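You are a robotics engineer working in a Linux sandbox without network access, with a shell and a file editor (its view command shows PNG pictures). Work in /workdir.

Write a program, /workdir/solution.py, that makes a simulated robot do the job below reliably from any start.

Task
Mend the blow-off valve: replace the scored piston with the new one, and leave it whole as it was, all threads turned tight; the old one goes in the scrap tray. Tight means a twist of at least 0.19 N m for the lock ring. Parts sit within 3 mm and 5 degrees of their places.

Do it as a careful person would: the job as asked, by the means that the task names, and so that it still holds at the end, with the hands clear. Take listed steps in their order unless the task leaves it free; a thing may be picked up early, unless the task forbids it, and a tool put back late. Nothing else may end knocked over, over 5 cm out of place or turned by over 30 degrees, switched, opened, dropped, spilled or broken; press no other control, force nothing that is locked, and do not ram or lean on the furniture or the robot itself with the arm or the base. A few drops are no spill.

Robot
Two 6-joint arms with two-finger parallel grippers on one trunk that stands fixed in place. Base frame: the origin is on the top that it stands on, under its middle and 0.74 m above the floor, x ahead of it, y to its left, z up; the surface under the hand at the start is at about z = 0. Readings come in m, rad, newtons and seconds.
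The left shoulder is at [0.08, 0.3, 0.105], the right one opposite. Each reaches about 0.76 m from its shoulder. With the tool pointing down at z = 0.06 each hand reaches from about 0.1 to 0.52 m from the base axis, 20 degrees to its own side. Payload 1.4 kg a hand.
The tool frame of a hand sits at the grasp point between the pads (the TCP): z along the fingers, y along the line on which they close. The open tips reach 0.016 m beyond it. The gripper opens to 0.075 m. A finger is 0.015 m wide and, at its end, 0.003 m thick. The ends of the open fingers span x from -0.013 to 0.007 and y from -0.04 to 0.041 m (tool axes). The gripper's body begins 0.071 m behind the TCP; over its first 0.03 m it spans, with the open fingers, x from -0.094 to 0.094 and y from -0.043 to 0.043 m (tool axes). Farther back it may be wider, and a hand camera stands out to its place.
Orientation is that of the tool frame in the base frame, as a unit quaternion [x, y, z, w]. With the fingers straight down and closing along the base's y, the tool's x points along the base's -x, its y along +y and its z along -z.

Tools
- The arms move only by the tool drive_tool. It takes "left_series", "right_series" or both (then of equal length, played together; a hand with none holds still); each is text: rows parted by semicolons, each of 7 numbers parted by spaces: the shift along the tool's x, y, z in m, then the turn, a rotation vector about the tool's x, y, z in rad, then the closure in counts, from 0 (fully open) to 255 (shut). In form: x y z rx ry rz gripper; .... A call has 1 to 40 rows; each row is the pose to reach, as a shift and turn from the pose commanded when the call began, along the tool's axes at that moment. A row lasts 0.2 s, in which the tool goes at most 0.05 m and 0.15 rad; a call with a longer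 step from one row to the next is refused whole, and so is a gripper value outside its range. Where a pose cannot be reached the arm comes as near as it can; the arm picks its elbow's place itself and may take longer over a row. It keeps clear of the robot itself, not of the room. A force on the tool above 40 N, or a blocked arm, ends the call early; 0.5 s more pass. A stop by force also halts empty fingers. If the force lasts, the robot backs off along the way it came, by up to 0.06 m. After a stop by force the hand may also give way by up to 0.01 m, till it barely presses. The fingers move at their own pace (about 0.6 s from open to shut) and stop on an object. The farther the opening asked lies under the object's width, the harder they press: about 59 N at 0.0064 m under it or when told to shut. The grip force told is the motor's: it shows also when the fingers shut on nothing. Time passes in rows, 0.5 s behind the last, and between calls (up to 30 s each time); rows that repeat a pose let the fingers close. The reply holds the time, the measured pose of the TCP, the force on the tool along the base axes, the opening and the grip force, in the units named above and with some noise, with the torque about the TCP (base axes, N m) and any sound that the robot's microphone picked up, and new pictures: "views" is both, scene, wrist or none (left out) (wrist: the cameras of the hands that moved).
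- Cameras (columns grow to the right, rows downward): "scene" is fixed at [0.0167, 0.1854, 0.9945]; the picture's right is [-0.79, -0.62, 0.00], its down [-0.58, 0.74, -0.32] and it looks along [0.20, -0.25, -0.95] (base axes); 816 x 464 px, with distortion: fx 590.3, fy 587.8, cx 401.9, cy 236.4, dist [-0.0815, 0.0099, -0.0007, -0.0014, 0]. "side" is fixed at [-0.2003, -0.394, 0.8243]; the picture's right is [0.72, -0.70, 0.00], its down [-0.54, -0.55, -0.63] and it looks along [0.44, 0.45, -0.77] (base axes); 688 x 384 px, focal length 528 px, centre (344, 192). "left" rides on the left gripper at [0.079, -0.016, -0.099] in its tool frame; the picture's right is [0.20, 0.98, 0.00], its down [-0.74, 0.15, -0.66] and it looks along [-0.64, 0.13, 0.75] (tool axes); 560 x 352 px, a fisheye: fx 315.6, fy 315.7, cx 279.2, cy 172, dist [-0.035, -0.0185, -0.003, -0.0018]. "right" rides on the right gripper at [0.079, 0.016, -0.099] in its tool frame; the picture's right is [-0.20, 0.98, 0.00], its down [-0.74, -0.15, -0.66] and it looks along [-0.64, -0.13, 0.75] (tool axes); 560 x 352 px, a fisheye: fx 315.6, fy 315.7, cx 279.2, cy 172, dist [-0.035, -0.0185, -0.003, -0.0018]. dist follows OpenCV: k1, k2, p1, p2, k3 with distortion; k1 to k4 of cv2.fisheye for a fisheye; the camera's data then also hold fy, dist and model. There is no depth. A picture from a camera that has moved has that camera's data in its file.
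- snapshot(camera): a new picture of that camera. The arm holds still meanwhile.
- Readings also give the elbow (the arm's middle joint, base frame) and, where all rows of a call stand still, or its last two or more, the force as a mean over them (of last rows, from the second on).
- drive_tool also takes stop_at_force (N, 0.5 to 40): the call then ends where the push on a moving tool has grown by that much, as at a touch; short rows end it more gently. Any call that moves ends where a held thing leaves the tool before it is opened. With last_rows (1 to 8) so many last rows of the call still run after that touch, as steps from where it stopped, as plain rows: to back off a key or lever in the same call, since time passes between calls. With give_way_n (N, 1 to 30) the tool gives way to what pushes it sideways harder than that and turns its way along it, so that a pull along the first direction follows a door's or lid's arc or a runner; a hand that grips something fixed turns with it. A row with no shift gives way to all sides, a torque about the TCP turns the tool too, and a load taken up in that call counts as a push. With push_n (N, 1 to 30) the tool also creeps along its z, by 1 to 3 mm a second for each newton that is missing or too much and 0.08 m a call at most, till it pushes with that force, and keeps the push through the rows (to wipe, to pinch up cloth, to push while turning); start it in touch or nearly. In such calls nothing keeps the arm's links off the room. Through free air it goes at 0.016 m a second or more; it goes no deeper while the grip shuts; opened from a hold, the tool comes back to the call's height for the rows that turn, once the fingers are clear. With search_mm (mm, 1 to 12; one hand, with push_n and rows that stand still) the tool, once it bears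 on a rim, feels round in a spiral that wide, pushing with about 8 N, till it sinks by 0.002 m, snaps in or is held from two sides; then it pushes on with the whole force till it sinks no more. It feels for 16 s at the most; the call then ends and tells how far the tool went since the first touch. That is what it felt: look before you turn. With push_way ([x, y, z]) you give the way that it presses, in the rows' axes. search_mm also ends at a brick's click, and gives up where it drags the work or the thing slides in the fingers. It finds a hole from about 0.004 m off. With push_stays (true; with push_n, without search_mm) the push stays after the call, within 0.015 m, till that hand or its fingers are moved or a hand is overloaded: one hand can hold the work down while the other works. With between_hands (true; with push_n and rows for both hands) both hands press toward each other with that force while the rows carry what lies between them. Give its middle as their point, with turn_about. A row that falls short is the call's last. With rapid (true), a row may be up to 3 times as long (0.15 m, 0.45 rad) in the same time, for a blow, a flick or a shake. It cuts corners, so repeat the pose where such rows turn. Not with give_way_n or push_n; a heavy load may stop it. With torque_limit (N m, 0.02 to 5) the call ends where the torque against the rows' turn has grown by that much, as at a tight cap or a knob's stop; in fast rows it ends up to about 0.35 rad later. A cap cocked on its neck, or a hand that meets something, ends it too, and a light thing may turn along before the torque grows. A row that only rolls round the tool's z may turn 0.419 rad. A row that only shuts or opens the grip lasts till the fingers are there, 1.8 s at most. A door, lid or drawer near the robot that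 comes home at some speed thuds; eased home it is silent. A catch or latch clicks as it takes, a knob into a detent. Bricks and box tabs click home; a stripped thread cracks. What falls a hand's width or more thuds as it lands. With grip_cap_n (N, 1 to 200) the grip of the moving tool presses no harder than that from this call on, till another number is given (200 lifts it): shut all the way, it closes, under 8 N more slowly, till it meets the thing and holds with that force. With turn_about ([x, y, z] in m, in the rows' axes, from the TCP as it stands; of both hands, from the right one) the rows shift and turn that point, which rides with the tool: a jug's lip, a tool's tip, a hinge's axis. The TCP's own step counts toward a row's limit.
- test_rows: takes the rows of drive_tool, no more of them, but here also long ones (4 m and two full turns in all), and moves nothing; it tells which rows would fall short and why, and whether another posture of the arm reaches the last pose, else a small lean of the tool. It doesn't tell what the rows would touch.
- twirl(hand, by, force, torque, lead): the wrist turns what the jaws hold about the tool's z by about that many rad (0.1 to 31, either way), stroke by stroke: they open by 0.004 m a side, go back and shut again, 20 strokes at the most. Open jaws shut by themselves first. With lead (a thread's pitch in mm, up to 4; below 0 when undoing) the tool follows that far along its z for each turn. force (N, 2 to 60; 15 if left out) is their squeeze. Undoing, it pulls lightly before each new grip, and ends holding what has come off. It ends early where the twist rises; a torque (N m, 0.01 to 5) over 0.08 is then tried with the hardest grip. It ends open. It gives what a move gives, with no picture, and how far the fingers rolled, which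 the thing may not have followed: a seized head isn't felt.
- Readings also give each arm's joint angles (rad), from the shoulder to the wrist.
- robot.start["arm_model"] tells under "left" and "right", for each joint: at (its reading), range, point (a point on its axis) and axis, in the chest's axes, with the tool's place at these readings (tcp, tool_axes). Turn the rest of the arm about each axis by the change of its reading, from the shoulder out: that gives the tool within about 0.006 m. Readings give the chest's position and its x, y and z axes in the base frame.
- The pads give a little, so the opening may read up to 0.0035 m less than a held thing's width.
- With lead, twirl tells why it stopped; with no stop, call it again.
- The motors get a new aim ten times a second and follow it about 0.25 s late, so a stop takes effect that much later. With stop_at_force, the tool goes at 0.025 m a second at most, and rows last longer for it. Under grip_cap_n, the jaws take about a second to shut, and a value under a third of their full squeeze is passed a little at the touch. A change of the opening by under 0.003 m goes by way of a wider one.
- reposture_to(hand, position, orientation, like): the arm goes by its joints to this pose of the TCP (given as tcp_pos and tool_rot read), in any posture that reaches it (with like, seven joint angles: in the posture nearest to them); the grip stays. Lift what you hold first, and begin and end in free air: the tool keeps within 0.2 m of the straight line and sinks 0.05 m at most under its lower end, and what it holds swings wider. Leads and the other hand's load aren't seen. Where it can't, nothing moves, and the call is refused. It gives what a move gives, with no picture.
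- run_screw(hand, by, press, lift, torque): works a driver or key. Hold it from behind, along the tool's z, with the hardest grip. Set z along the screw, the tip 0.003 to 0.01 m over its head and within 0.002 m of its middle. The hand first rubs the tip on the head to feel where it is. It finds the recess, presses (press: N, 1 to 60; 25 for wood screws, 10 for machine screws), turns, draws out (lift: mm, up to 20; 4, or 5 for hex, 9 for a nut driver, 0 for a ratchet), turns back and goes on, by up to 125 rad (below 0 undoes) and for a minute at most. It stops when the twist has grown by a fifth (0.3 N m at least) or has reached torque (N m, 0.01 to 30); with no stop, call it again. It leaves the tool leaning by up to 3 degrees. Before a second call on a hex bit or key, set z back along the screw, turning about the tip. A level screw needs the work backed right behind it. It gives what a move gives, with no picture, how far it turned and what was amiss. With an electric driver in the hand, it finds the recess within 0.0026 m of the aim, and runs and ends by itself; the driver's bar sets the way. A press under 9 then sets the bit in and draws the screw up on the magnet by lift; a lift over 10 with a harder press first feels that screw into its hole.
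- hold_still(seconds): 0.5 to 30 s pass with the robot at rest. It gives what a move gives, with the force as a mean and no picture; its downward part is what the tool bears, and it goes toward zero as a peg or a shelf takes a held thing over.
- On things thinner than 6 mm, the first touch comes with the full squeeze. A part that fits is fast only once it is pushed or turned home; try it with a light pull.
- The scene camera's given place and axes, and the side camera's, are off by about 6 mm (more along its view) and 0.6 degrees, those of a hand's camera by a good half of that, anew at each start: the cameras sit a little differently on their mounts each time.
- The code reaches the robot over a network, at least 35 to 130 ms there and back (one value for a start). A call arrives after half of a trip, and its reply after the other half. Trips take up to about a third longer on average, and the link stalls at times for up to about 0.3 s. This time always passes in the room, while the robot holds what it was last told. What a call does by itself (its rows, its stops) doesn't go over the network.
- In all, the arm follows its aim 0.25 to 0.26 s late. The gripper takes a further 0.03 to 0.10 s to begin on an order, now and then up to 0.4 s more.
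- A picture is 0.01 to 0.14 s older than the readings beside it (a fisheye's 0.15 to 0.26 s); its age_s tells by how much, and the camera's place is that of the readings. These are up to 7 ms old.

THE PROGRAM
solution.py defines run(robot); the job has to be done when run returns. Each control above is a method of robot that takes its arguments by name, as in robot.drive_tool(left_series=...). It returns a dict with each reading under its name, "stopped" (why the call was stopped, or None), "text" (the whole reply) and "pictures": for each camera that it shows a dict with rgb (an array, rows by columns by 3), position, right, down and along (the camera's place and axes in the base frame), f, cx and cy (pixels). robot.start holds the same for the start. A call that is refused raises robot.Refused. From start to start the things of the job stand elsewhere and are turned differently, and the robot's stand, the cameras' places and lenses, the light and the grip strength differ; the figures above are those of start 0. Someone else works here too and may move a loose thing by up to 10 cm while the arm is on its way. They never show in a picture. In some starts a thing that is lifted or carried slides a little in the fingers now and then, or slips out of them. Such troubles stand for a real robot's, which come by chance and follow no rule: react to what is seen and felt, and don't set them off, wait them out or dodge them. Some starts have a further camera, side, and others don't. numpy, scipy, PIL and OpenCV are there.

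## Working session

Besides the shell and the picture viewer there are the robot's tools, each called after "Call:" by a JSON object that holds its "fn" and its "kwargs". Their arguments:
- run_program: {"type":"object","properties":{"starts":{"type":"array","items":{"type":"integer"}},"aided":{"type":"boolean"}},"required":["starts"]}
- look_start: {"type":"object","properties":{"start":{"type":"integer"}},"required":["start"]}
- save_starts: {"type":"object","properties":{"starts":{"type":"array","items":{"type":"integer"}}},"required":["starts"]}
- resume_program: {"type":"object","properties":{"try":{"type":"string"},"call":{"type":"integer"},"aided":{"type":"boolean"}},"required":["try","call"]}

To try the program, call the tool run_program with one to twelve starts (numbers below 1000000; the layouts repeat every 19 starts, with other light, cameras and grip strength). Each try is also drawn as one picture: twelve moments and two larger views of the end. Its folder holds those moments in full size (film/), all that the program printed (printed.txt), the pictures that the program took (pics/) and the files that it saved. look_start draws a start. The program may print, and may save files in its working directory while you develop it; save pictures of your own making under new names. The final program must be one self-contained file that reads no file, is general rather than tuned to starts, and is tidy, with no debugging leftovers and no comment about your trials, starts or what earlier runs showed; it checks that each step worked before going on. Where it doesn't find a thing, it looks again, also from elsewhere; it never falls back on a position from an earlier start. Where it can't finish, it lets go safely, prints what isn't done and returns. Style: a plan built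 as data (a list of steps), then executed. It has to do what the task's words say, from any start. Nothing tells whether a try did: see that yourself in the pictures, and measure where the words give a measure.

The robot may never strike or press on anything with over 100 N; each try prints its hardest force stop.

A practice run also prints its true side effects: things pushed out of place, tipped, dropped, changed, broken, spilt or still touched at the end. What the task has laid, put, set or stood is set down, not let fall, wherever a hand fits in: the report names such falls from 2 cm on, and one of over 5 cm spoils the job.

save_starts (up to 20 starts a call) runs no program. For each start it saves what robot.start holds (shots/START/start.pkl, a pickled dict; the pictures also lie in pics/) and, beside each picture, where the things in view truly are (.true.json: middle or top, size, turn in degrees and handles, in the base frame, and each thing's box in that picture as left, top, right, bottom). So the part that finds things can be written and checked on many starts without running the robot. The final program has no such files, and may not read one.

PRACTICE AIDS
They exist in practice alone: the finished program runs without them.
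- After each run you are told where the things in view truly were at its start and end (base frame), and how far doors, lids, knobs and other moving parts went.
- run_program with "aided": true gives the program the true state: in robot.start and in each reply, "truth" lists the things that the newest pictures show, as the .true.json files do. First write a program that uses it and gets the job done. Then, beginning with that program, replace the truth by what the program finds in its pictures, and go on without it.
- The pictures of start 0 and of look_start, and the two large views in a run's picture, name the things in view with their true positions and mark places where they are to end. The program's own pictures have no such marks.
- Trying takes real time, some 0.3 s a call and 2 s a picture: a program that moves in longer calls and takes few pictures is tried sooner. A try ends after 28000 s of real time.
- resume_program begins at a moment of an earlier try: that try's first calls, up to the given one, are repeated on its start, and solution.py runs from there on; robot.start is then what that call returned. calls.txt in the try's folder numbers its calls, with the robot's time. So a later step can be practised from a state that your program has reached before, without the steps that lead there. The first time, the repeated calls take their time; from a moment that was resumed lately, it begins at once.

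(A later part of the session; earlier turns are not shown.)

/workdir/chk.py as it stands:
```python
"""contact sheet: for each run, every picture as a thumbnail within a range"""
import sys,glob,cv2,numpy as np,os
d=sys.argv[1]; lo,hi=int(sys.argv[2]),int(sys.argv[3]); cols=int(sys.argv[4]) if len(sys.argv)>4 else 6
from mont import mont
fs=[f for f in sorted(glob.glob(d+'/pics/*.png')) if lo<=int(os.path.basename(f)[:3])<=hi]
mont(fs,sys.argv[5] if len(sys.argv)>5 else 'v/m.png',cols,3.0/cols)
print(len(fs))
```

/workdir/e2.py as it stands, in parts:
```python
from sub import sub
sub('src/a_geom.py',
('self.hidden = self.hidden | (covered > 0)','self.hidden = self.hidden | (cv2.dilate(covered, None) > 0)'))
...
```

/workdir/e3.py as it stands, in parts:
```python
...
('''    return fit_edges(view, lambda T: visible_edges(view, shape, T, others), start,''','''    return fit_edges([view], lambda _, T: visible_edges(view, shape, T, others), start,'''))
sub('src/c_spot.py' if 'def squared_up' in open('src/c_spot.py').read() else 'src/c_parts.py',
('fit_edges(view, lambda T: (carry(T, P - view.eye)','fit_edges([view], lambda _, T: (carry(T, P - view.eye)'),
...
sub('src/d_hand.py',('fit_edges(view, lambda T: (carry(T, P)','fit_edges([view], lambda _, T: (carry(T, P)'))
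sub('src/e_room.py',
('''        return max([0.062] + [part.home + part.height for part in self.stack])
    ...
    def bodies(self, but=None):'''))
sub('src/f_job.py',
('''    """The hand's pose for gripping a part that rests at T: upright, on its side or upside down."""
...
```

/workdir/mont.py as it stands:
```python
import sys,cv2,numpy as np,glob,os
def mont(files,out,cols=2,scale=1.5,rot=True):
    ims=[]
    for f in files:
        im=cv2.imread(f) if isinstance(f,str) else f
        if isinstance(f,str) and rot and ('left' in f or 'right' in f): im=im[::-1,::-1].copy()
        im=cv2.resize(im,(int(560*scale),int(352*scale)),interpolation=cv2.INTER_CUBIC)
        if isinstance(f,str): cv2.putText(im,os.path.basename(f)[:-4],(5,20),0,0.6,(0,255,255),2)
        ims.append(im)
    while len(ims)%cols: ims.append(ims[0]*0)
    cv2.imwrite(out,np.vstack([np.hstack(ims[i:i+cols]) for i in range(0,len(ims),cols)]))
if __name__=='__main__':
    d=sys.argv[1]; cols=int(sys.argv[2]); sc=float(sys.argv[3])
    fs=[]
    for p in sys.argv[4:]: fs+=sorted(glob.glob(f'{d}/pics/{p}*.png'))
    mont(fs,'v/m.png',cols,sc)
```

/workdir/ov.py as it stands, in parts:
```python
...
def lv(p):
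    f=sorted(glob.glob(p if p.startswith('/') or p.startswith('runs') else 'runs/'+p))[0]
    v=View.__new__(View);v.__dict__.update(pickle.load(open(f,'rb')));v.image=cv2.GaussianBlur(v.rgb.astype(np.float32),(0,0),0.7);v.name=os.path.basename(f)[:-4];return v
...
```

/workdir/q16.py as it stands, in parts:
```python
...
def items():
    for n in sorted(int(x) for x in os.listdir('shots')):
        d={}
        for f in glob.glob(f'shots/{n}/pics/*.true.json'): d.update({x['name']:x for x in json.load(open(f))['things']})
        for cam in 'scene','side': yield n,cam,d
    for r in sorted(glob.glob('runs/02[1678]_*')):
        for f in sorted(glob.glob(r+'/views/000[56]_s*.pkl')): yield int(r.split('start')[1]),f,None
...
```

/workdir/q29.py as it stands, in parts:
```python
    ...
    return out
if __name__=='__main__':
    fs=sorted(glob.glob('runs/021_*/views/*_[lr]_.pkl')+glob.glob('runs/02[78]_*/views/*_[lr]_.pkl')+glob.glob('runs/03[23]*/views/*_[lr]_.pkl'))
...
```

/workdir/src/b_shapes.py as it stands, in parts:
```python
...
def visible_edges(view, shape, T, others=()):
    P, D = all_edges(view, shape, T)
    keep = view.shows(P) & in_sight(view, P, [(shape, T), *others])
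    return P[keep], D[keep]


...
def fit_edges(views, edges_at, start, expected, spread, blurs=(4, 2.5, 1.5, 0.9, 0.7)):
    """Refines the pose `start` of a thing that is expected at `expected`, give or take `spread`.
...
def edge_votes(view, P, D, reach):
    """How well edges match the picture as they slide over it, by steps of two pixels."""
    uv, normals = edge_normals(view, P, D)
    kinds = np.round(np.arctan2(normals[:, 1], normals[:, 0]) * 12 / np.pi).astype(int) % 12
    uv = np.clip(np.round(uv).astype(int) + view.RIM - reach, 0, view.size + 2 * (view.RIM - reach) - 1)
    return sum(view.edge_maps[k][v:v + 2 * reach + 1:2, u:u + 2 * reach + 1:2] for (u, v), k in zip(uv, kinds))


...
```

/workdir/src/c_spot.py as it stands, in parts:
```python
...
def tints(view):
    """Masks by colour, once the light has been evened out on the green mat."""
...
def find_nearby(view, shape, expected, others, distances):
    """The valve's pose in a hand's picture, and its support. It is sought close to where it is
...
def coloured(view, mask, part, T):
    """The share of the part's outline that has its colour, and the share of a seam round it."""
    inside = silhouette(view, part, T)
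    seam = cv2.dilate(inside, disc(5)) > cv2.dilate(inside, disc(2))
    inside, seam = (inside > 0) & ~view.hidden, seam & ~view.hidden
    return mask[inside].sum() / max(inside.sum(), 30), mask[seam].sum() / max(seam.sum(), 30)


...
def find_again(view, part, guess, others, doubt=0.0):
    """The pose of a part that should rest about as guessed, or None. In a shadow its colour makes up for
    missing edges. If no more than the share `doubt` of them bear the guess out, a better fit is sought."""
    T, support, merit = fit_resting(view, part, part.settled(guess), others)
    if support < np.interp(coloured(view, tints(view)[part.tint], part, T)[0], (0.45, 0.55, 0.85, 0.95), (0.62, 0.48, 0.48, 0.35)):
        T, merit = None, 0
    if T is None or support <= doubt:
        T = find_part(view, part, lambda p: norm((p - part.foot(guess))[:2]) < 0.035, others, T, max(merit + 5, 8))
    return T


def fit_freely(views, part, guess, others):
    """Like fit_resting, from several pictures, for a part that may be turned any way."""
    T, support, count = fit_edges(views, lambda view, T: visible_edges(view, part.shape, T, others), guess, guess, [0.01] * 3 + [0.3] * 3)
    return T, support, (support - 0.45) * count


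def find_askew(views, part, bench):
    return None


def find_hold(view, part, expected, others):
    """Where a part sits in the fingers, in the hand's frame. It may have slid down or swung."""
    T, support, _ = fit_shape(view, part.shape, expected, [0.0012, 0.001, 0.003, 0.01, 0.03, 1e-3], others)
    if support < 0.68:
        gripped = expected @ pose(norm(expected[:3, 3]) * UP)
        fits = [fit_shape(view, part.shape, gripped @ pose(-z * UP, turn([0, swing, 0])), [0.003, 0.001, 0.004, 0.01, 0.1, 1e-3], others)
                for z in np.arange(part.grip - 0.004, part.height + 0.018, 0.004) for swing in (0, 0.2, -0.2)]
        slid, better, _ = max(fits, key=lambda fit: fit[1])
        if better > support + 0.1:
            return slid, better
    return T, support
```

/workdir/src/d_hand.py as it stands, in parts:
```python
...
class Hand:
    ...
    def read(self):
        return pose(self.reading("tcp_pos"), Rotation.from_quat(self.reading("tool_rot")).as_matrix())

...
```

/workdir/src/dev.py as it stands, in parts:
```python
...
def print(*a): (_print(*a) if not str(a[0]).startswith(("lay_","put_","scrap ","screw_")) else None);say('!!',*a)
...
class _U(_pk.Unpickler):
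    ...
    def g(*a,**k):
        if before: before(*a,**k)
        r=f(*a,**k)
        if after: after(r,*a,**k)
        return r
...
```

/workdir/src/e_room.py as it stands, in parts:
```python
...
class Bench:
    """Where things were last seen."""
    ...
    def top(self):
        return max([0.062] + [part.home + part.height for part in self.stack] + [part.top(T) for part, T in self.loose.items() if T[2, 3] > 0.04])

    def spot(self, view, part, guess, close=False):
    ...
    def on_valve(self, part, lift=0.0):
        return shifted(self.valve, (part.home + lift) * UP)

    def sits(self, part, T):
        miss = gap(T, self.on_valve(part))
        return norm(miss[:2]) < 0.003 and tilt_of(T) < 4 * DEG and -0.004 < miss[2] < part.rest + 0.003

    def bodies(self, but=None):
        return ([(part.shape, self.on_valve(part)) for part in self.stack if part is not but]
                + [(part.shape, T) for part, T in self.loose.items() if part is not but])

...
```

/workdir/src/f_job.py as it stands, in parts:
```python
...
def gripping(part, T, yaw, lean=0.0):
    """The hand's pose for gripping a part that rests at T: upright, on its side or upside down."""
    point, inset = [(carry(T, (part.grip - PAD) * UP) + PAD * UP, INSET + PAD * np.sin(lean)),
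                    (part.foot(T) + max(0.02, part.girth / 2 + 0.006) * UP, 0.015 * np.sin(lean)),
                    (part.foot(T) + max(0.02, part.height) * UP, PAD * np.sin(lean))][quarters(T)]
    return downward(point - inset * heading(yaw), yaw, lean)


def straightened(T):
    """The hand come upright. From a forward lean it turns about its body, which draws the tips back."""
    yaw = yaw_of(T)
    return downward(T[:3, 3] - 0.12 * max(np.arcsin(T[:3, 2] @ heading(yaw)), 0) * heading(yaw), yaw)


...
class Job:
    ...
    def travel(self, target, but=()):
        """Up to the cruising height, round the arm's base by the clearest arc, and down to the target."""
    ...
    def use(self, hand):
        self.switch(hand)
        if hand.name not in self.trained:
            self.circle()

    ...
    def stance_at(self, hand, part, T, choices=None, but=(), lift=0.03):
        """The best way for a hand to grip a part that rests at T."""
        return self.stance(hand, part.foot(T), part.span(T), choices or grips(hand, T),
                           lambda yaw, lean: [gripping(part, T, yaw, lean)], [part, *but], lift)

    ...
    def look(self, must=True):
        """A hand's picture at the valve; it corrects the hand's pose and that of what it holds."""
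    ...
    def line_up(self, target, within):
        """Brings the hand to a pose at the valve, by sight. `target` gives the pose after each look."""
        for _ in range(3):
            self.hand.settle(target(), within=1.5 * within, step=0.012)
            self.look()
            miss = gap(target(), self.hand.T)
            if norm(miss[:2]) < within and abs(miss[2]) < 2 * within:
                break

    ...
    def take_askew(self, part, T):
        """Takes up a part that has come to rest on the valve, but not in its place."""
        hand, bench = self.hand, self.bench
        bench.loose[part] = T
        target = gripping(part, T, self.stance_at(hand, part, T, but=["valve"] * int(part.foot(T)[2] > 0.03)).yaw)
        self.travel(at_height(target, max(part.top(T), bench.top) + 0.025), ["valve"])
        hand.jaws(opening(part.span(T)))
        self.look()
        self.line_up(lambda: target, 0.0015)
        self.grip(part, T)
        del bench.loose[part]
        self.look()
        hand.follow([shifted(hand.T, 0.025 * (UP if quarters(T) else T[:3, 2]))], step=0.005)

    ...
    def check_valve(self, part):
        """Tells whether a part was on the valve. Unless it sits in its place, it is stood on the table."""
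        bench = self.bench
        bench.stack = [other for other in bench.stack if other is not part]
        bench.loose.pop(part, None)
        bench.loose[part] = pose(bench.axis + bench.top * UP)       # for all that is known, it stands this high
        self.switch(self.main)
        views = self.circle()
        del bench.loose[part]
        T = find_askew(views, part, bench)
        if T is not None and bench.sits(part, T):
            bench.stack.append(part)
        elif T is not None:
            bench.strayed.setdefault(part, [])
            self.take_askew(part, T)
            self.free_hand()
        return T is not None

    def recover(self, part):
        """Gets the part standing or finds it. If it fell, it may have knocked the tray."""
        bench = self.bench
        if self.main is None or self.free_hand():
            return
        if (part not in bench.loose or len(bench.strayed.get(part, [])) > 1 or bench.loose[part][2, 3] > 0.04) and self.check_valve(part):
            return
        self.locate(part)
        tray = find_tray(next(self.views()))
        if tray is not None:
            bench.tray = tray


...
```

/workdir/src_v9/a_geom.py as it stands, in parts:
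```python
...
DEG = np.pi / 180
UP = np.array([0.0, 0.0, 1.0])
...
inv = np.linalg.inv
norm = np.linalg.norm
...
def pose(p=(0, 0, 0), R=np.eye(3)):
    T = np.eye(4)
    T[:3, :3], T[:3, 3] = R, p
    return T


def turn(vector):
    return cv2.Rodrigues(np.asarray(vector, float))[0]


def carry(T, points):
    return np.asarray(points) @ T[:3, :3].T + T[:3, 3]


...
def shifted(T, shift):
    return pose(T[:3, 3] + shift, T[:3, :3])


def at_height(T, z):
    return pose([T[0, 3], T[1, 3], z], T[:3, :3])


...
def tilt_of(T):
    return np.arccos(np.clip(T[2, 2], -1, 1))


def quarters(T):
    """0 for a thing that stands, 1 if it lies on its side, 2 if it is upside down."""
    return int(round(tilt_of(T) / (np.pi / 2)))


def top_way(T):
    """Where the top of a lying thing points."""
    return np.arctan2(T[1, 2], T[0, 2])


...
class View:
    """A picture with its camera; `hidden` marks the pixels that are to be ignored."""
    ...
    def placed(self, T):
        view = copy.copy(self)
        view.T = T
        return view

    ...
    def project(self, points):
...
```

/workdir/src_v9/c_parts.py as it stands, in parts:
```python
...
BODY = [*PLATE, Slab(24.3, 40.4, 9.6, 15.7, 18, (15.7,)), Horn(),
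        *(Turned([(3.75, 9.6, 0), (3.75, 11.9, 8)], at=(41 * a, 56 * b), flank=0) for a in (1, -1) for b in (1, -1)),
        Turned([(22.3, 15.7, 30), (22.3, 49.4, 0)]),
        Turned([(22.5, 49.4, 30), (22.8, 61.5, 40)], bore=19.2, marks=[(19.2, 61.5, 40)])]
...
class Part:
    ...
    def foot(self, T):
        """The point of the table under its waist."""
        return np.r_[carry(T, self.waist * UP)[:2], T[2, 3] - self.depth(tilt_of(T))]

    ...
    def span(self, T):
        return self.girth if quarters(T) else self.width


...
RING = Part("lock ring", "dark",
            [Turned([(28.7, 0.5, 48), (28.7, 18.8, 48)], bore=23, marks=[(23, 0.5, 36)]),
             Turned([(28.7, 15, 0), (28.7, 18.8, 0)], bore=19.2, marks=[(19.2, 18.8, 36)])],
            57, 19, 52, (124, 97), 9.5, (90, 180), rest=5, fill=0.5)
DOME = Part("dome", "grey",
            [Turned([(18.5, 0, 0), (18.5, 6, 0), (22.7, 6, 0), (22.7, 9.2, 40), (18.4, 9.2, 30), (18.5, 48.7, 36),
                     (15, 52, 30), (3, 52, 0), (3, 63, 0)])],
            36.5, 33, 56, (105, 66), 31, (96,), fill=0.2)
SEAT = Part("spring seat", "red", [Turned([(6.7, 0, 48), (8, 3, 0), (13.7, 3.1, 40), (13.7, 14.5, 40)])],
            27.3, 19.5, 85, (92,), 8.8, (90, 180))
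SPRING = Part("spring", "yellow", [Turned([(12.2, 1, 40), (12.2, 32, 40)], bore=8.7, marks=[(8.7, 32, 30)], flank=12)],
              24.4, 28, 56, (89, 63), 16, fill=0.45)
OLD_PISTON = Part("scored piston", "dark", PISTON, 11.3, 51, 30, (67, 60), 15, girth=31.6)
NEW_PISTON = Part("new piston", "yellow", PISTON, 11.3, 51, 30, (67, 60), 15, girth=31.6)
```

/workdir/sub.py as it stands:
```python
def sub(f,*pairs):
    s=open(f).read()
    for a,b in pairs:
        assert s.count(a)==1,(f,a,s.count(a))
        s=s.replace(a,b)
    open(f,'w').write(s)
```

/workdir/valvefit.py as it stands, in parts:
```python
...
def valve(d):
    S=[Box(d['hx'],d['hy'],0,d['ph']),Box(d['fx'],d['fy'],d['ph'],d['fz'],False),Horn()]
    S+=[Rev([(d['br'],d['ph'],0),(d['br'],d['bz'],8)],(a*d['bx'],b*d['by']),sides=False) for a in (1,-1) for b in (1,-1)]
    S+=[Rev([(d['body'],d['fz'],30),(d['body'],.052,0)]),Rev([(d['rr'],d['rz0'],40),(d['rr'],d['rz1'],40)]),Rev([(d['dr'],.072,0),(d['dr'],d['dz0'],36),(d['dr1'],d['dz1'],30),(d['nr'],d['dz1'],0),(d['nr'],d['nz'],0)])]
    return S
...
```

```bash
cd /workdir && grep -an "^!!\|^-- \|found\|stance\|truth\|grip_cap" runs/037_start2034/out.txt | awk -F: '$1>0' | sed -n '/LANDED\|shut on nothing/,$p' | grep -av "stance" | cut -c1-190 | tr -s ' ' | sed -n 1,48p
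```

```text
181:!! lay_aside (dome): the fingers have shut on nothing
182:-- recover dome
183:-- free_hand
185:-- check_valve dome
186:-- circle
197: truth new piston [160 203 27] y36 t0 | piston spring [165 80 72] y-90 t0 | spring seat [165 80 93] y-90 t0 | valve dome [253 147 20] y-73 t96 | lock ring [242 360 10] y-50 t
199:-- locate dome
200:-- park
218: found dome (array([253.9, 144.5, -0. ]), 'tilt 96 way 131')
219: truth valve dome [253 147 20] y-73 t96
220:-- park
227:-- pick_up dome left
228:-- park
235: found dome (array([255.1, 147.1, -6.7]), 'tilt 95 way 135')
236: truth valve dome [253 147 20] y-73 t96
237: found dome (array([255.1, 147.1, -6.7]), 'tilt 95 way 135')
238: truth valve dome [253 147 20] y-73 t96
244: found dome (array([253.8, 145.9, -3.7]), 'tilt 95 way 136')
245: truth valve dome [253 147 20] y-73 t96
250: found dome (array([252.7, 146.3, -2.5]), 'tilt 95 way 137')
251: truth valve dome [253 147 20] y-73 t96
252:-- grip dome
253:#126 1 {'grip_cap_n': 35} t258 l [85.5 68.1 21.3] tilt [ 12.3 -11.7] roll -5 F [-3.2, 3.5, 0.6] Tz 0.09 w 35.9 31.6
254: truth valve dome [254 147 20] y-108 t96
260:-- set_down
263: truth valve dome [244 260 64] y-147 t91
267:-- touch_down
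271:-- release
278: found dome (array([247.3, 260.8, -7.7]), 'tilt 95 way 116')
279: truth valve dome [246 258 20] y-127 t96
280: found dome (array([247.3, 260.8, -7.7]), 'tilt 95 way 116')
281: truth valve dome [246 258 20] y-127 t96
284:-- pick_up dome left
293: found dome (array([246.2, 261. , -7.9]), 'tilt 95 way 116')
294: truth valve dome [246 258 20] y-127 t96
295: found dome (array([246.2, 261. , -7.9]), 'tilt 95 way 116')
296: truth valve dome [246 258 20] y-127 t96
302: found dome None
303: truth valve dome [246 258 20] y-127 t96
304: found dome None
305: truth valve dome [246 258 20] y-127 t96
306:!! lay_aside (dome): the dome is not where it should be
307:-- recover dome
308:-- free_hand
309:-- locate dome
310:-- park
326: found dome (array([246.3, 256. , 0. ]), 'tilt 96 way 120')
327: truth valve dome [246 258 20] y-127 t96
```

```bash
cd /workdir && sed -n '281,420p' runs/037_start2034/out.txt | grep -av "try \|stance r" | cut -c1-150 | tr -s ' ' | grep -av "truth" | head -75; python3 chk.py runs/037_start2034 152 215 5 v/m1.png
```

```text
 stance l [247.3 260.8 -7.7] r 191 score 0.81 roll -0.9 lean 0.78
-- pick_up dome left
 stance l [247.3 260.8 -7.7] r 191 score 0.81 roll -0.9 lean 0.78
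#170 17 t284 l [ 35.8 277.9 102.7] tilt [ 0.3 -0.2] roll -87 F [-0.4, 0.2, -0.2] Tz 0.07 w 58.0 0.0
#171 1 t285 l [ 35.8 277.8 102.7] tilt [ 0.4 -0.1] roll -87 F [0.7, -0.1, 0.8] Tz -0.01 w 58.0 0.1
 fit dome 0.64 [-1. 0. -0.4 1.1 0.6 0.1] at [259.7 233. 15.4]
 fit dome 0.65 [-1. 0.1 -0.3 1.2 0.6 0.2] at [259.6 233.1 15.5]
 colour dome 0.63 0.00
 found dome (array([246.2, 261. , -7.9]), 'tilt 95 way 116')
 found dome (array([246.2, 261. , -7.9]), 'tilt 95 way 116')
#173 2 t287 l [ 35.9 277.8 102.7] tilt [ 0.4 -0.1] roll -87 F [0.7, 1.1, 0.9] Tz 0.02 w 58.0 0.1
#174 14 t290 l [ 76.8 190.8 62.7] tilt [ 17.6 -36.3] roll -55 F [0.7, 0.5, 0.3] Tz 0.02 w 58.0 0.0
 fit dome 0.37 [ 0.4 0.2 1.9 -0.8 -0.4 2.1] at [260. 233.5 17.5]
 fit dome 0.58 [-2.5 -0.9 5. 1.1 0.5 -0.1] at [257.1 232.3 20.7]
 colour dome 0.45 0.30
 found dome None
 found dome None
!! lay_aside (dome): the dome is not where it should be
-- recover dome
-- free_hand
-- locate dome
-- park
#176 36 t298 l [-18.2 442.3 154.2] tilt [-0.1 -0.1] roll -0 F [0.0, -0.3, -0.4] Tz -0.02 w 58.0 0.2
 fit valve 0.72 [-0.4 -0.2 0. -0. -0. -0.2] at 
 found dome (array([246.3, 256. , 0. ]), 'tilt 96 way 120')
-- park
 fit valve 0.72 [-0.4 -0.2 0. -0. -0. -0.1] at 
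 fit ? 0.86 [-4.4 -1.6 -0. 0. 0. -0.8] at [ 150.6 -109.6 -0. ]
 stance l [246.3 256. 0. ] r 191 score 0.82 roll -0.8 lean 0.78
-- pick_up dome left
-- park
 stance l [246.3 256. 0. ] r 191 score 0.82 roll -0.8 lean 0.78
#183 31 t309 l [ 28.1 270.6 109.7] tilt [-0.2 0.1] roll -81 F [0.4, 0.1, 1.0] Tz 0.03 w 58.0 0.1
#184 1 t310 l [ 28.1 270.6 109.6] tilt [-0.2 0.1] roll -81 F [-0.5, 1.2, -0.1] Tz 0.02 w 58.0 0.1
 fit dome 0.55 [-4.7 9.3 2. -0.7 -0.4 -1.8] at [256.8 238.5 25.6]
 fit dome 0.62 [-2.4 4.4 -6.6 1. 0.5 -4.3] at [259.1 233.6 16.9]
 colour dome 0.62 0.00
 found dome (array([245.9, 261.5, -6.5]), 'tilt 95 way 115')
 found dome (array([245.9, 261.5, -6.5]), 'tilt 95 way 115')
#186 2 t312 l [ 28.1 270.6 109.6] tilt [-0.2 0.1] roll -81 F [-0.6, 1.2, -0.1] Tz -0.04 w 58.0 0.0
#187 14 t315 l [ 76. 191.2 64.6] tilt [ 17.1 -36.3] roll -56 F [0.5, 1.7, 0.0] Tz 0.03 w 58.0 0.0
 fit dome 0.35 [ 0.5 0.1 0.3 -0.6 -0.3 2.2] at [259.6 233.7 17.4]
 fit dome 0.59 [-2.2 -1.5 3.6 1.1 0.5 0.2] at [256.9 232.2 20.7]
 colour dome 0.46 0.29
 found dome None
 found dome None
!! lay_aside (dome): the dome is not where it should be
-- recover dome
-- free_hand
-- locate dome
-- park
#189 36 t323 l [-17.5 443.8 155.7] tilt [ 0.2 -0.1] roll 0 F [1.1, 0.8, 1.0] Tz -0.03 w 58.0 0.0
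 fit valve 0.72 [-0.3 -0.2 0. -0. -0. -0.1] at 
 found dome (array([246.4, 256.1, -0.2]), 'tilt 96 way 121')
-- park
 fit valve 0.71 [-0.4 -0.2 0. -0. -0. -0. ] at 
 fit ? 0.86 [-4. -1.7 -0. 0. 0. -0.8] at [ 151. -109.7 -0. ]
 stance l [246.4 256.1 -0.2] r 191 score 0.82 roll -0.8 lean 0.78
-- pick_up dome left
-- park
 stance l [246.4 256.1 -0.2] r 191 score 0.82 roll -0.8 lean 0.78
#196 31 t337 l [ 26.4 269.2 109.6] tilt [-0.2 0.1] roll -80 F [-0.8, 0.7, -0.4] Tz 0.01 w 58.0 0.0
#197 1 t338 l [ 26.3 269.4 109.6] tilt [-0.2 0.1] roll -80 F [-1.5, 0.4, 0.4] Tz 0.0 w 58.0 0.1
 fit dome 0.53 [-5.1 8. 1.9 -0.9 -0.5 -3.5] at [256.9 237.5 25.2]
 fit dome 0.66 [-3.2 4.1 -6. 1. 0.5 -5.3] at [258.9 233.6 17.3]
 colour dome 0.62 0.00
 found dome (array([245.7, 261.5, -6.1]), 'tilt 95 way 115')
 found dome (array([245.7, 261.5, -6.1]), 'tilt 95 way 115')
#199 2 t340 l [ 26.3 269.5 109.7] tilt [-0.2 0.1] roll -80 F [0.4, 0.8, 0.0] Tz 0.01 w 58.0 0.1
#200 13 t343 l [ 76.4 190.9 63.5] tilt [ 17.3 -36.6] roll -56 F [0.0, 0.3, -1.6] Tz -0.01 w 58.0 0.0
 fit dome 0.37 [ 0.7 -0.2 -0.2 -0.7 -0.4 2.4] at [259.6 233.4 17.2]
 fit dome 0.59 [-1.7 -1.9 2.9 1. 0.5 0.4] at [257.1 231.7 20.4]
 colour dome 0.45 0.29
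 found dome None
 found dome None
9
```

View /workdir/v/m1.png

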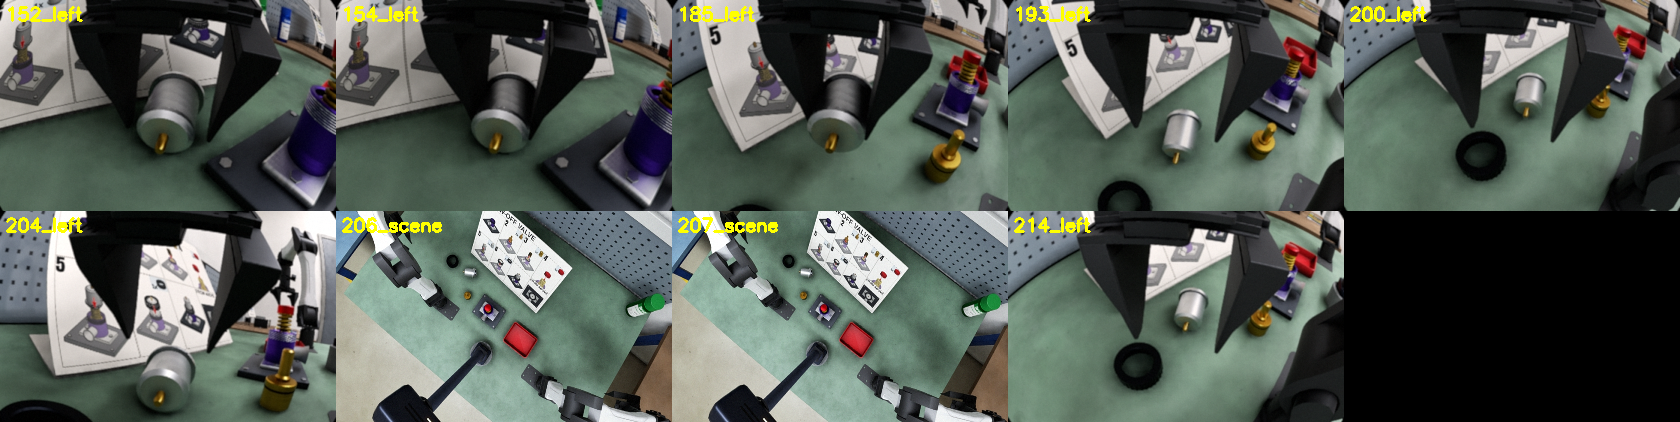

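```bash
cd /workdir && cat ov.py | head -30; cat > e4.py <<'E'
from sub import sub
sub('src/c_spot.py',
('''    if support < np.interp(coloured(view, tints(view)[part.tint], part, T)[0], (0.45, 0.55, 0.85, 0.95), (0.62, 0.48, 0.48, 0.35)):
''','''    pale = min(0.45, 1.25 * part.fill)
    if support < np.interp(coloured(view, tints(view)[part.tint], part, T)[0], (pale, pale + 0.1, 0.85, 0.95), (0.62, 0.48, 0.48, 0.35)):
'''),
('''def find_askew(views, part, bench):
    return None
''','''def askew_guesses(views, part, centre):
    """For every way that a part may be turned, the pose near a point at which the pictures show most of its edges."""
    grid, reach = centre + np.mgrid[-18:19, -18:19, -18:19].reshape(3, -1).T * 0.002, 100
    cells = [np.clip(np.round((view.project(grid) - view.project(centre) + reach) / 2), 0, reach).astype(int).T for view in views]
    for tilt in np.arange(13) * np.pi / 12:
        for yaw in np.linspace(0, 2 * np.pi, 1 + int(23 * np.sin(tilt)), endpoint=False):
            T = pose(centre, turn(yaw * UP) @ turn([0, tilt, 0])) @ pose(-part.height / 2 * UP)
            edges = [visible_edges(view, part.shape, T) for view in views]
            votes = sum(edge_votes(view, P, D, reach)[v, u] - 0.2 * len(P) for view, (P, D), (u, v) in zip(views, edges, cells) if len(P))
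            yield np.max(votes), shifted(T, grid[np.argmax(votes)] - centre)


def find_askew(views, part, bench):
    return None
'''))
E
python3 e4.py; cat > q32.py <<'E'
from ov import *
import glob,sys,time,re,os
def cases(runs):
    for run in runs:
      for f in sorted(glob.glob(f'runs/{run}_start*/views/*_askew0.pkl')):
        yield f
def load(f):
    ds=[pickle.load(open(g,'rb')) for g in sorted(glob.glob(f.replace('askew0','askew?')))]
    views=[]
    for d in ds:
        v=View.__new__(View);v.__dict__.update({k:d[k] for k in ('T','focal','centre','fisheye','k','rgb','size','hidden')});v.image=cv2.GaussianBlur(v.rgb.astype(np.float32),(0,0),0.7);views.append(v)
    d=ds[0];P={p.name:p for p in (RING,DOME,SEAT,SPRING,OLD_PISTON,NEW_PISTON)}
    b=Bench([np.array([.08,.3,0]),np.array([.08,-.3,0])]);b.valve=d['V'];b.stack=[P[n] for n in d['stack']];b.loose={P[n]:T for n,T in d['loose'].items()}
    t=d['truth'].get({'dome':'valve dome','spring':'piston spring'}.get(d['part'],d['part']))
    return views,P[d['part']],b,t
if __name__=='__main__':
  seen=set()
  for f in cases(sys.argv[2:]):
    views,part,b,t=load(f);key=(f[:18],part.name,str(t and t['centre']))
    if key in seen: continue
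    seen.add(key)
    if len(seen)%2!=int(sys.argv[1]): continue
    t0=time.time();others=[(BODY,b.valve),*b.bodies()]
    G=sorted(askew_guesses(views,part,b.axis+b.top*UP),key=lambda g:-g[0]);t1=time.time()
    fits=[fit_freely(views,part,T,others) for T in [b.on_valve(part)]+[g[1] for g in G[:12]]]
    masks=[tints(v)[part.tint] for v in views]
    print(f[14:18],part.name[:8],'true',t and (((np.array(t['centre'])-b.axis)*1e3).round().astype(int),t['tilt']),len(views),'%.0f+%.0fs'%(t1-t0,time.time()-t1),end=' ')
    for k in sorted(range(13),key=lambda k:-fits[k][2])[:1]+[0]:
        T,s,m=fits[k];c=np.mean([coloured(v,mk,part,T) for v,mk in zip(views,masks)],0)
        print('| #%d'%k,((carry(T,part.height/2*UP)-b.axis)*1e3).round().astype(int),'t%.0f s%.2f m%.0f c%.2f'%(tilt_of(T)/DEG,s,m,c[0]),end=' ')
    print(flush=True)
E
(python3 q32.py 0 037 > q32_0.txt 2>&1 & python3 q32.py 1 037 > q32_1.txt 2>&1; wait); cat q32_0.txt q32_1.txt | sed 's/array//g' | tr -s ' ' | sort
```

```text
"offline helpers on top of src"
import glob,pickle,os,sys
for f in sorted(glob.glob('/workdir/src/[a-z]_*.py')): exec(compile(open(f).read(),f,'exec'))
np.set_printoptions(precision=2,suppress=True,linewidth=200)
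def lv(p):
    f=sorted(glob.glob(p if p.startswith('/') or p.startswith('runs') else 'runs/'+p))[0]
    v=View.__new__(View);v.__dict__.update(pickle.load(open(f,'rb')));v.image=cv2.GaussianBlur(v.rgb.astype(np.float32),(0,0),0.7);v.name=os.path.basename(f)[:-4];return v
def crop(v,centre=None,half=90,size=450,draws=(),gain=1.0,gamma=1.0):
    c=np.array([280,176.]) if centre is None else (v.project(centre) if len(centre)==3 else np.array(centre,float))
    s=size/2/half;sg=-1 if v.fisheye else 1
    M=np.array([[sg*s,0,size/2-sg*s*c[0]],[0,sg*s,size/2-sg*s*c[1]]])
    im=cv2.warpAffine(v.rgb[...,::-1].copy(),M,(size,size),flags=cv2.INTER_CUBIC)
    im=np.clip(255*(im/255.*gain)**gamma,0,255).astype(np.uint8)
    for P,col in draws:
        if len(P)==0: continue
        uv=(v.project(P) if np.shape(P)[1]==3 else np.array(P))@M[:,:2].T+M[:,2]
        for u in uv: cv2.circle(im,(int(u[0]*16),int(u[1]*16)),16,col,-1,cv2.LINE_AA,4)
    cv2.putText(im,getattr(v,'name',''),(3,14),0,0.5,(0,255,255),1)
    return im
def tile(ims,cols,out='v/m.png'):
    ims=list(ims)
    while len(ims)%cols: ims.append(ims[0]*0)
    cv2.imwrite(out,np.vstack([np.hstack(ims[i:i+cols]) for i in range(0,len(ims),cols)]))
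def full(v,scale=1,draws=()):
    im=cv2.resize(v.rgb[...,::-1].copy(),None,fx=scale,fy=scale,interpolation=cv2.INTER_CUBIC)
    for P,col in draws:
        if len(P)==0: continue
        for u in ((v.project(P) if np.shape(P)[1]==3 else np.array(P))+.5)*scale-.5: cv2.circle(im,(int(u[0]*16),int(u[1]*16)),14,col,-1,cv2.LINE_AA,4)
    if v.fisheye: im=im[::-1,::-1].copy()
    cv2.putText(im,getattr(v,'name',''),(3,14),0,0.5,(0,255,255),1)
2033 lock rin true (([-231, 2083, -730]), 180) 3 3+2s | #0 [ 1 11 47] t11 s0.38 m-8 c0.15 | #0 [ 1 11 47] t11 s0.38 m-8 c0.15 
2033 lock rin true None 3 3+1s | #3 [ 3 -11 84] t93 s0.43 m-6 c0.09 | #0 [ 1 11 47] t14 s0.38 m-8 c0.13 
2034 dome true (([88, 67, 20]), 96) 4 4+2s | #12 [-5 -2 58] t32 s0.48 m9 c0.12 | #0 [ 1 -1 82] t5 s0.36 m-49 c0.01 
2035 dome true (([-1023, -333, -720]), 96) 3 2+1s | #7 [-2 -2 61] t29 s0.63 m41 c0.05 | #0 [ 2 5 71] t15 s0.46 m3 c0.02 
2035 dome true None 3 3+2s | #12 [ 0 1 58] t32 s0.61 m34 c0.04 | #0 [ 3 2 79] t8 s0.35 m-34 c0.01 
2035 lock rin true (([-67, -72, 16]), 168) 3 3+2s | #3 [-27 -26 87] t112 s0.45 m1 c0.08 | #0 [ 0 11 50] t14 s0.38 m-8 c0.10 
2036 dome true (([ 0, -1, 88]), 0) 4 3+2s | #5 [ 0 0 88] t1 s0.70 m140 c0.50 | #0 [ 0 0 88] t1 s0.70 m139 c0.50 
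2036 lock rin true (([ -9, 7, 100]), 53) 4 3+1s | #2 [ -8 8 100] t54 s0.57 m54 c0.90 | #0 [-2 1 71] t10 s0.34 m-42 c0.76 
2036 spring s true None 4 2+1s | #6 [-1 0 83] t165 s0.57 m57 c0.00 | #0 [ 0 2 95] t5 s0.29 m-48 c0.00 
2037 dome true (([-55, 101, 20]), 96) 4 2+1s | #5 [ 2 -1 70] t7 s0.45 m1 c0.02 | #0 [ 1 -1 82] t6 s0.36 m-48 c0.01 
2037 spring s true (([-297, 542, 14]), 90) 4 2+1s | #2 [ 1 -1 77] t174 s0.60 m64 c0.00 | #0 [ 1 -1 94] t7 s0.27 m-55 c0.01 
2038 new pist true (([13, 1, 71]), 69) 4 3+2s | #1 [13 1 71] t70 s0.71 m104 c0.81 | #0 [-1 -4 50] t16 s0.43 m-3 c0.37 
2038 scored p true (([ -57, -111, 27]), 0) 4 3+1s | #8 [ 7 -3 32] t158 s0.66 m28 c0.72 | #0 [-1 0 57] t6 s0.48 m8 c0.67 
2038 spring s true (([-154, -83, 8]), 180) 4 3+1s | #4 [ 0 1 81] t166 s0.62 m75 c0.00 | #0 [ 0 -1 94] t4 s0.31 m-44 c0.00 
2038 spring true (([150, 69, 12]), 90) 4 2+1s | #2 [ 0 3 59] t47 s0.57 m40 c0.00 | #0 [-4 1 63] t32 s0.56 m35 c0.00 
2039 lock rin true (([ 6, 10, 100]), 53) 3 3+2s | #6 [ 6 10 100] t53 s0.65 m69 c0.93 | #0 [ 6 2 69] t12 s0.37 m-20 c0.75 
2039 scored p true (([-10, 10, 67]), 85) 3 3+1s | #4 [-10 10 68] t84 s0.72 m83 c0.97 | #0 [ 1 1 57] t2 s0.36 m-18 c0.88 
2040 dome true (([-174, 369, 31]), 0) 4 4+3s | #11 [ 2 -4 56] t37 s0.52 m21 c0.04 | #0 [ 0 1 83] t4 s0.37 m-41 c0.01 
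2040 scored p true (([-8, 12, 70]), 74) 4 3+2s | #1 [-8 11 70] t73 s0.74 m123 c0.96 | #0 [-1 0 51] t2 s0.49 m10 c0.73 
2040 spring s true (([136, 64, 8]), 180) 4 3+1s | #7 [ 0 -2 78] t174 s0.63 m75 c0.00 | #0 [ 2 -2 90] t3 s0.28 m-50 c0.00 
2040 spring true (([140, 87, 12]), 90) 4 2+2s | #8 [ 3 -1 60] t66 s0.59 m52 c0.00 | #0 [-4 1 63] t28 s0.51 m18 c0.00 
```

```bash
cd /workdir && cat > e5.py <<'E'
from sub import sub
import re
s=open('src/c_spot.py').read()
a=s.index('def fit_freely');b=s.index('def find_hold')
s=s[:a]+'''def askew_guesses(views, masks, part, centre):
    """For every way that a part may be turned, the pose near a point at which the pictures show most of its edges,
    and their number. Only places that show its colour are tried."""
    grid, reach = centre + np.mgrid[-18:19, -18:19, -18:19].reshape(3, -1).T * 0.002, 100
    shares = [cv2.blur(mask.astype(np.float32), (int(2 * view.focal[0] * part.radius / norm(centre - view.eye)),) * 2)[v, u]
              for view, mask in zip(views, masks) for u, v in [np.clip(view.project(grid), 0, view.size - 1).astype(int).T]]
    grid = grid[(np.mean(shares, 0) > part.fill / 2) & (grid[:, 2] > 0.055)]
    cells = [np.clip(np.round((view.project(grid) - view.project(centre) + reach) / 2), 0, reach).astype(int).T for view in views]
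    for tilt in np.arange(13 if len(grid) else 0) * np.pi / 12:
        for yaw in np.linspace(0, 2 * np.pi, 1 + int(23 * np.sin(tilt)), endpoint=False):
            T = pose(centre, turn(yaw * UP) @ turn([0, tilt, 0])) @ pose(-part.height / 2 * UP)
            edges = [visible_edges(view, part.shape, T) for view in views]
            votes = sum(edge_votes(view, P, D, reach)[v, u] - 0.2 * len(P) for view, (P, D), (u, v) in zip(views, edges, cells) if len(P))
            yield shifted(T, grid[np.argmax(votes)] - centre), np.max(votes)


def find_lodged(views, part, home, centre, others):
    """The pose of a part that several pictures show at its home or turned anyhow near a point, or None."""
    masks = [tints(view)[part.tint] for view in views]
    likely = sorted(askew_guesses(views, masks, part, centre), key=lambda guess: -guess[1])[:12]
    best, record = None, 10 * len(views)
    for guess in [home, shifted(home, 0.004 * UP), *(T for T, _ in likely)]:
        T, support, count = fit_edges(views, lambda view, T: visible_edges(view, part.shape, T, others), guess, guess, [0.01] * 3 + [0.3] * 3)
        share = np.mean([coloured(view, mask, part, T)[0] for view, mask in zip(views, masks)])
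        if (support - 0.45) * count > record and share > part.fill and carry(T, part.height / 2 * UP)[2] > 0.052:
            best, record = T, (support - 0.45) * count
    return best


'''+s[b:]
open('src/c_spot.py','w').write(s)
sub('src/a_geom.py',('''def top_way(T):''','''def aloft(T):
    """Whether a part is up on the valve."""
    return T[2, 3] > 0.04


def posture(T):
    """Like `quarters`, but a part that lies up on the valve is gripped as if it stood."""
    return 0 if aloft(T) and quarters(T) == 1 else quarters(T)


def top_way(T):'''))
sub('src/c_parts.py',('self.girth if quarters(T) else','self.girth if posture(T) else'))
sub('src/e_room.py',('''        return max([0.062] + [part.home + part.height for part in self.stack] + [part.top(T) for part, T in self.loose.items() if T[2, 3] > 0.04])
''','''        return max([0.062, *(part.home + part.height for part in self.stack), *(part.top(T) for part, T in self.loose.items() if aloft(T))])
'''))
sub('src/f_job.py',
('PAD * np.sin(lean))][quarters(T)]','PAD * np.sin(lean))][posture(T)]'),
('''        target = gripping(part, T, self.stance_at(hand, part, T, but=["valve"] * int(part.foot(T)[2] > 0.03)).yaw)
        self.travel(at_height(target, max(part.top(T), bench.top) + 0.025), ["valve"])
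''','''        choices = [(top_way(T), 0), (top_way(T) + np.pi, min(tilt_of(T), 0.5))] if np.sin(tilt_of(T)) > 0.15 else None
        stance, hand = max(((self.stance_at(h, part, T, choices, ["valve"]), h) for h in self.hands), key=lambda pair: pair[0].score + 0.2 * (pair[1] is hand))
        self.use(hand)
        target = gripping(part, T, stance.yaw, stance.lean)
        self.travel(straightened(at_height(target, bench.top + 0.025)), ["valve"])
'''),
('''        self.look()
        self.line_up(lambda: target, 0.0015)
''','''        self.line_up(lambda: at_height(target, bench.top + 0.025), 0.003)
        self.line_up(lambda: target, 0.0015)
'''),
('T = find_askew(views, part, bench)','T = find_lodged(views, part, bench.on_valve(part), bench.axis + bench.top * UP, [(BODY, bench.valve), *bench.bodies()])'),
('bench.loose[part][2, 3] > 0.04)','aloft(bench.loose[part]))'))
E
python3 e5.py; cat > q33.py <<'E'
from q32 import *
P={p.name:p for p in (RING,DOME,SEAT,SPRING,OLD_PISTON,NEW_PISTON)}
_fe=fit_edges;log=[]
def fit_edges2(views,*a,**k):
    r=_fe(views,*a,**k);log.append(r);return r
import ov;ov.fit_edges=fit_edges2
def go(tag,views,part,b,t):
    log.clear();T=find_lodged(views,part,b.on_valve(part),b.axis+b.top*UP,[(BODY,b.valve),*b.bodies()])
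    r=[x for x in log if x[0] is T];r=r[0] if r else max(log,key=lambda x:(x[1]-.45)*x[2])
    c=np.mean([coloured(v,tints(v)[part.tint],part,r[0])[0] for v in views])
    print(tag,part.name[:8],'true',t,len(views),'None' if T is None else 'SITS' if b.sits(part,T) else 'ASKEW',((carry(r[0],part.height/2*UP)-b.axis)*1e3).round().astype(int),'t%.0f s%.2f m%.0f c%.2f'%(tilt_of(r[0])/DEG,r[1],(r[1]-.45)*r[2],c),flush=True)
if __name__=='__main__':
  jobs=[];seen=set()
  if sys.argv[2]=='drop':
    for f in cases(sys.argv[3:]):
        views,part,b,t=load(f);key=(f[:18],part.name,str(t and t['centre']))
        if key in seen: continue
        seen.add(key)
        if len(seen)%2==int(sys.argv[1]): go(f[14:18],views,part,b,t and (((np.array(t['centre'])-b.axis)*1e3).round().astype(int).tolist(),t['tilt']))
  else:
    for d in sorted(sum((glob.glob(f'runs/{r}_start*') for r in sys.argv[3:]),[]))[int(sys.argv[1])::2]:
        groups={}
        for f in sorted(glob.glob(d+'/views/*_[lr]_.pkl')):
            v=lv(f)
            if v.width>0.072 and v.V is not None and norm((v.T@inv(v.mount))[:2,3]-v.V[:2,3])>0.04 and norm((v.T@inv(v.mount))[:2,3]-v.V[:2,3])<0.1 and len(v.stack) in(1,5):
                g=groups.setdefault((f[-6],v.stack[-1]),[])
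                if len(g)<4 and (not g or int(v.name[:4])-int(g[-1].name[:4])<6): g.append(v)
        for (h,name),g in groups.items():
            if len(g)<3 or name=='lock ring' and sys.argv[2]!='ring': continue
            b=Bench([np.array([.08,.3,0]),np.array([.08,-.3,0])]);b.valve=g[0].V;b.stack=[P[n] for n in g[0].stack];views=[]
            for v in g:
                T,s=find_nearby(v,b.shape,b.valve,b.bodies(),(0.04,))
                if s>0.5: views.append(v.placed(b.valve@inv(T)@v.T))
            b.stack.pop();go(d[-4:]+h,views,P[name],b,'home')
E
(python3 q33.py 0 drop 037 > q32_0.txt 2>&1 & python3 q33.py 1 drop 037 > q32_1.txt 2>&1; wait); cat q32_0.txt q32_1.txt | tr -s ' ' | sort | awk '{print}' | grep -v "None \[.*c0.[01]"; (timeout 400 python3 q33.py 0 ring 028 032 033 > q32_0.txt 2>&1 & timeout 400 python3 q33.py 1 ring 028 032 033 > q32_1.txt 2>&1; wait); cat q32_0.txt q32_1.txt | tr -s ' ' | sed 's/ true home//' | sort -k2,2 -k1,1
```

```text
2036 dome true ([0, -1, 88], 0) 4 SITS [ 0 0 88] t1 s0.70 m140 c0.50
2036 lock rin true ([-9, 7, 100], 53) 4 ASKEW [ -8 8 100] t54 s0.57 m54 c0.90
2038 new pist true ([13, 1, 71], 69) 4 ASKEW [13 1 71] t70 s0.71 m104 c0.81
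2038 scored p true ([-57, -111, 27], 0) 4 None [-8 5 64] t58 s0.52 m24 c0.72
2039 lock rin true ([6, 10, 100], 53) 3 ASKEW [ 6 10 100] t53 s0.65 m69 c0.93
2039 scored p true ([-10, 10, 67], 85) 3 ASKEW [-10 10 68] t84 s0.72 m83 c0.97
2040 scored p true ([-8, 12, 70], 74) 4 ASKEW [-8 11 70] t73 s0.74 m123 c0.96
2011r lock rin 4 SITS [ 0 0 62] t1 s0.74 m109 c0.73
2011r lock rin 4 SITS [ 0 0 62] t1 s0.74 m110 c0.72
2012l lock rin 4 SITS [ 0 0 62] t1 s0.75 m115 c0.67
2012l lock rin 4 SITS [ 0 0 62] t1 s0.75 m115 c0.67
2013l lock rin 4 SITS [ 0 0 62] t1 s0.72 m101 c0.71
2014r lock rin 3 SITS [ 0 -1 62] t2 s0.64 m55 c0.73
2014r lock rin 3 SITS [ 0 -1 63] t2 s0.63 m52 c0.72
2015l lock rin 4 SITS [ 0 0 62] t1 s0.66 m71 c0.71
2015l lock rin 4 SITS [ 0 0 62] t2 s0.72 m104 c0.71
2015l lock rin 4 SITS [ 0 0 62] t2 s0.73 m104 c0.70
2016r lock rin 3 SITS [ 0 0 62] t2 s0.74 m83 c0.71
2017l lock rin 4 SITS [ 0 0 62] t1 s0.78 m127 c0.65
2018l lock rin 4 SITS [ 0 0 62] t1 s0.75 m113 c0.67
2019l lock rin 4 SITS [ 0 0 62] t1 s0.68 m87 c0.69
2020l lock rin 3 SITS [ 0 0 62] t2 s0.76 m88 c0.66
2020l lock rin 3 SITS [ 0 0 62] t2 s0.76 m89 c0.66
2021l lock rin 4 SITS [ 0 0 62] t1 s0.73 m105 c0.67
2021l lock rin 4 SITS [ 0 0 62] t1 s0.73 m106 c0.67
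2022l lock rin 4 SITS [ 0 0 62] t1 s0.78 m125 c0.67
2023r lock rin 4 SITS [ 0 0 62] t0 s0.72 m100 c0.68
2024l lock rin 4 SITS [ 0 0 62] t1 s0.77 m121 c0.66
2025l lock rin 4 SITS [ 0 0 62] t1 s0.75 m115 c0.67
2025l lock rin 4 SITS [ 0 0 62] t1 s0.77 m120 c0.67
2026l lock rin 4 SITS [ 0 0 62] t1 s0.72 m104 c0.66
2027l lock rin 4 SITS [-1 0 61] t2 s0.68 m86 c0.67
2028r lock rin 4 SITS [ 0 0 62] t1 s0.73 m107 c0.71
2029l lock rin 4 SITS [ 0 0 62] t2 s0.69 m89 c0.66
2030r lock rin 4 SITS [ 0 0 62] t1 s0.74 m110 c0.72
2031l lock rin 4 SITS [ 0 0 62] t1 s0.76 m118 c0.67
2032l lock rin 4 SITS [ 0 0 62] t1 s0.75 m114 c0.66
2012r new pist 4 None [ 0 0 58] t0 s0.72 m82 c0.55
2014l scored p 3 SITS [ 0 0 58] t0 s0.65 m46 c0.74
2017r scored p 4 SITS [ 0 0 58] t1 s0.61 m50 c0.74
2018r scored p 4 None [ 0 0 58] t1 s0.54 m27 c0.71
2020r scored p 3 ASKEW [11 3 57] t136 s0.63 m35 c0.79
2029r scored p 4 None [-9 6 54] t137 s0.54 m27 c0.76
2031r scored p 4 SITS [ 0 0 57] t1 s0.60 m42 c0.71
```

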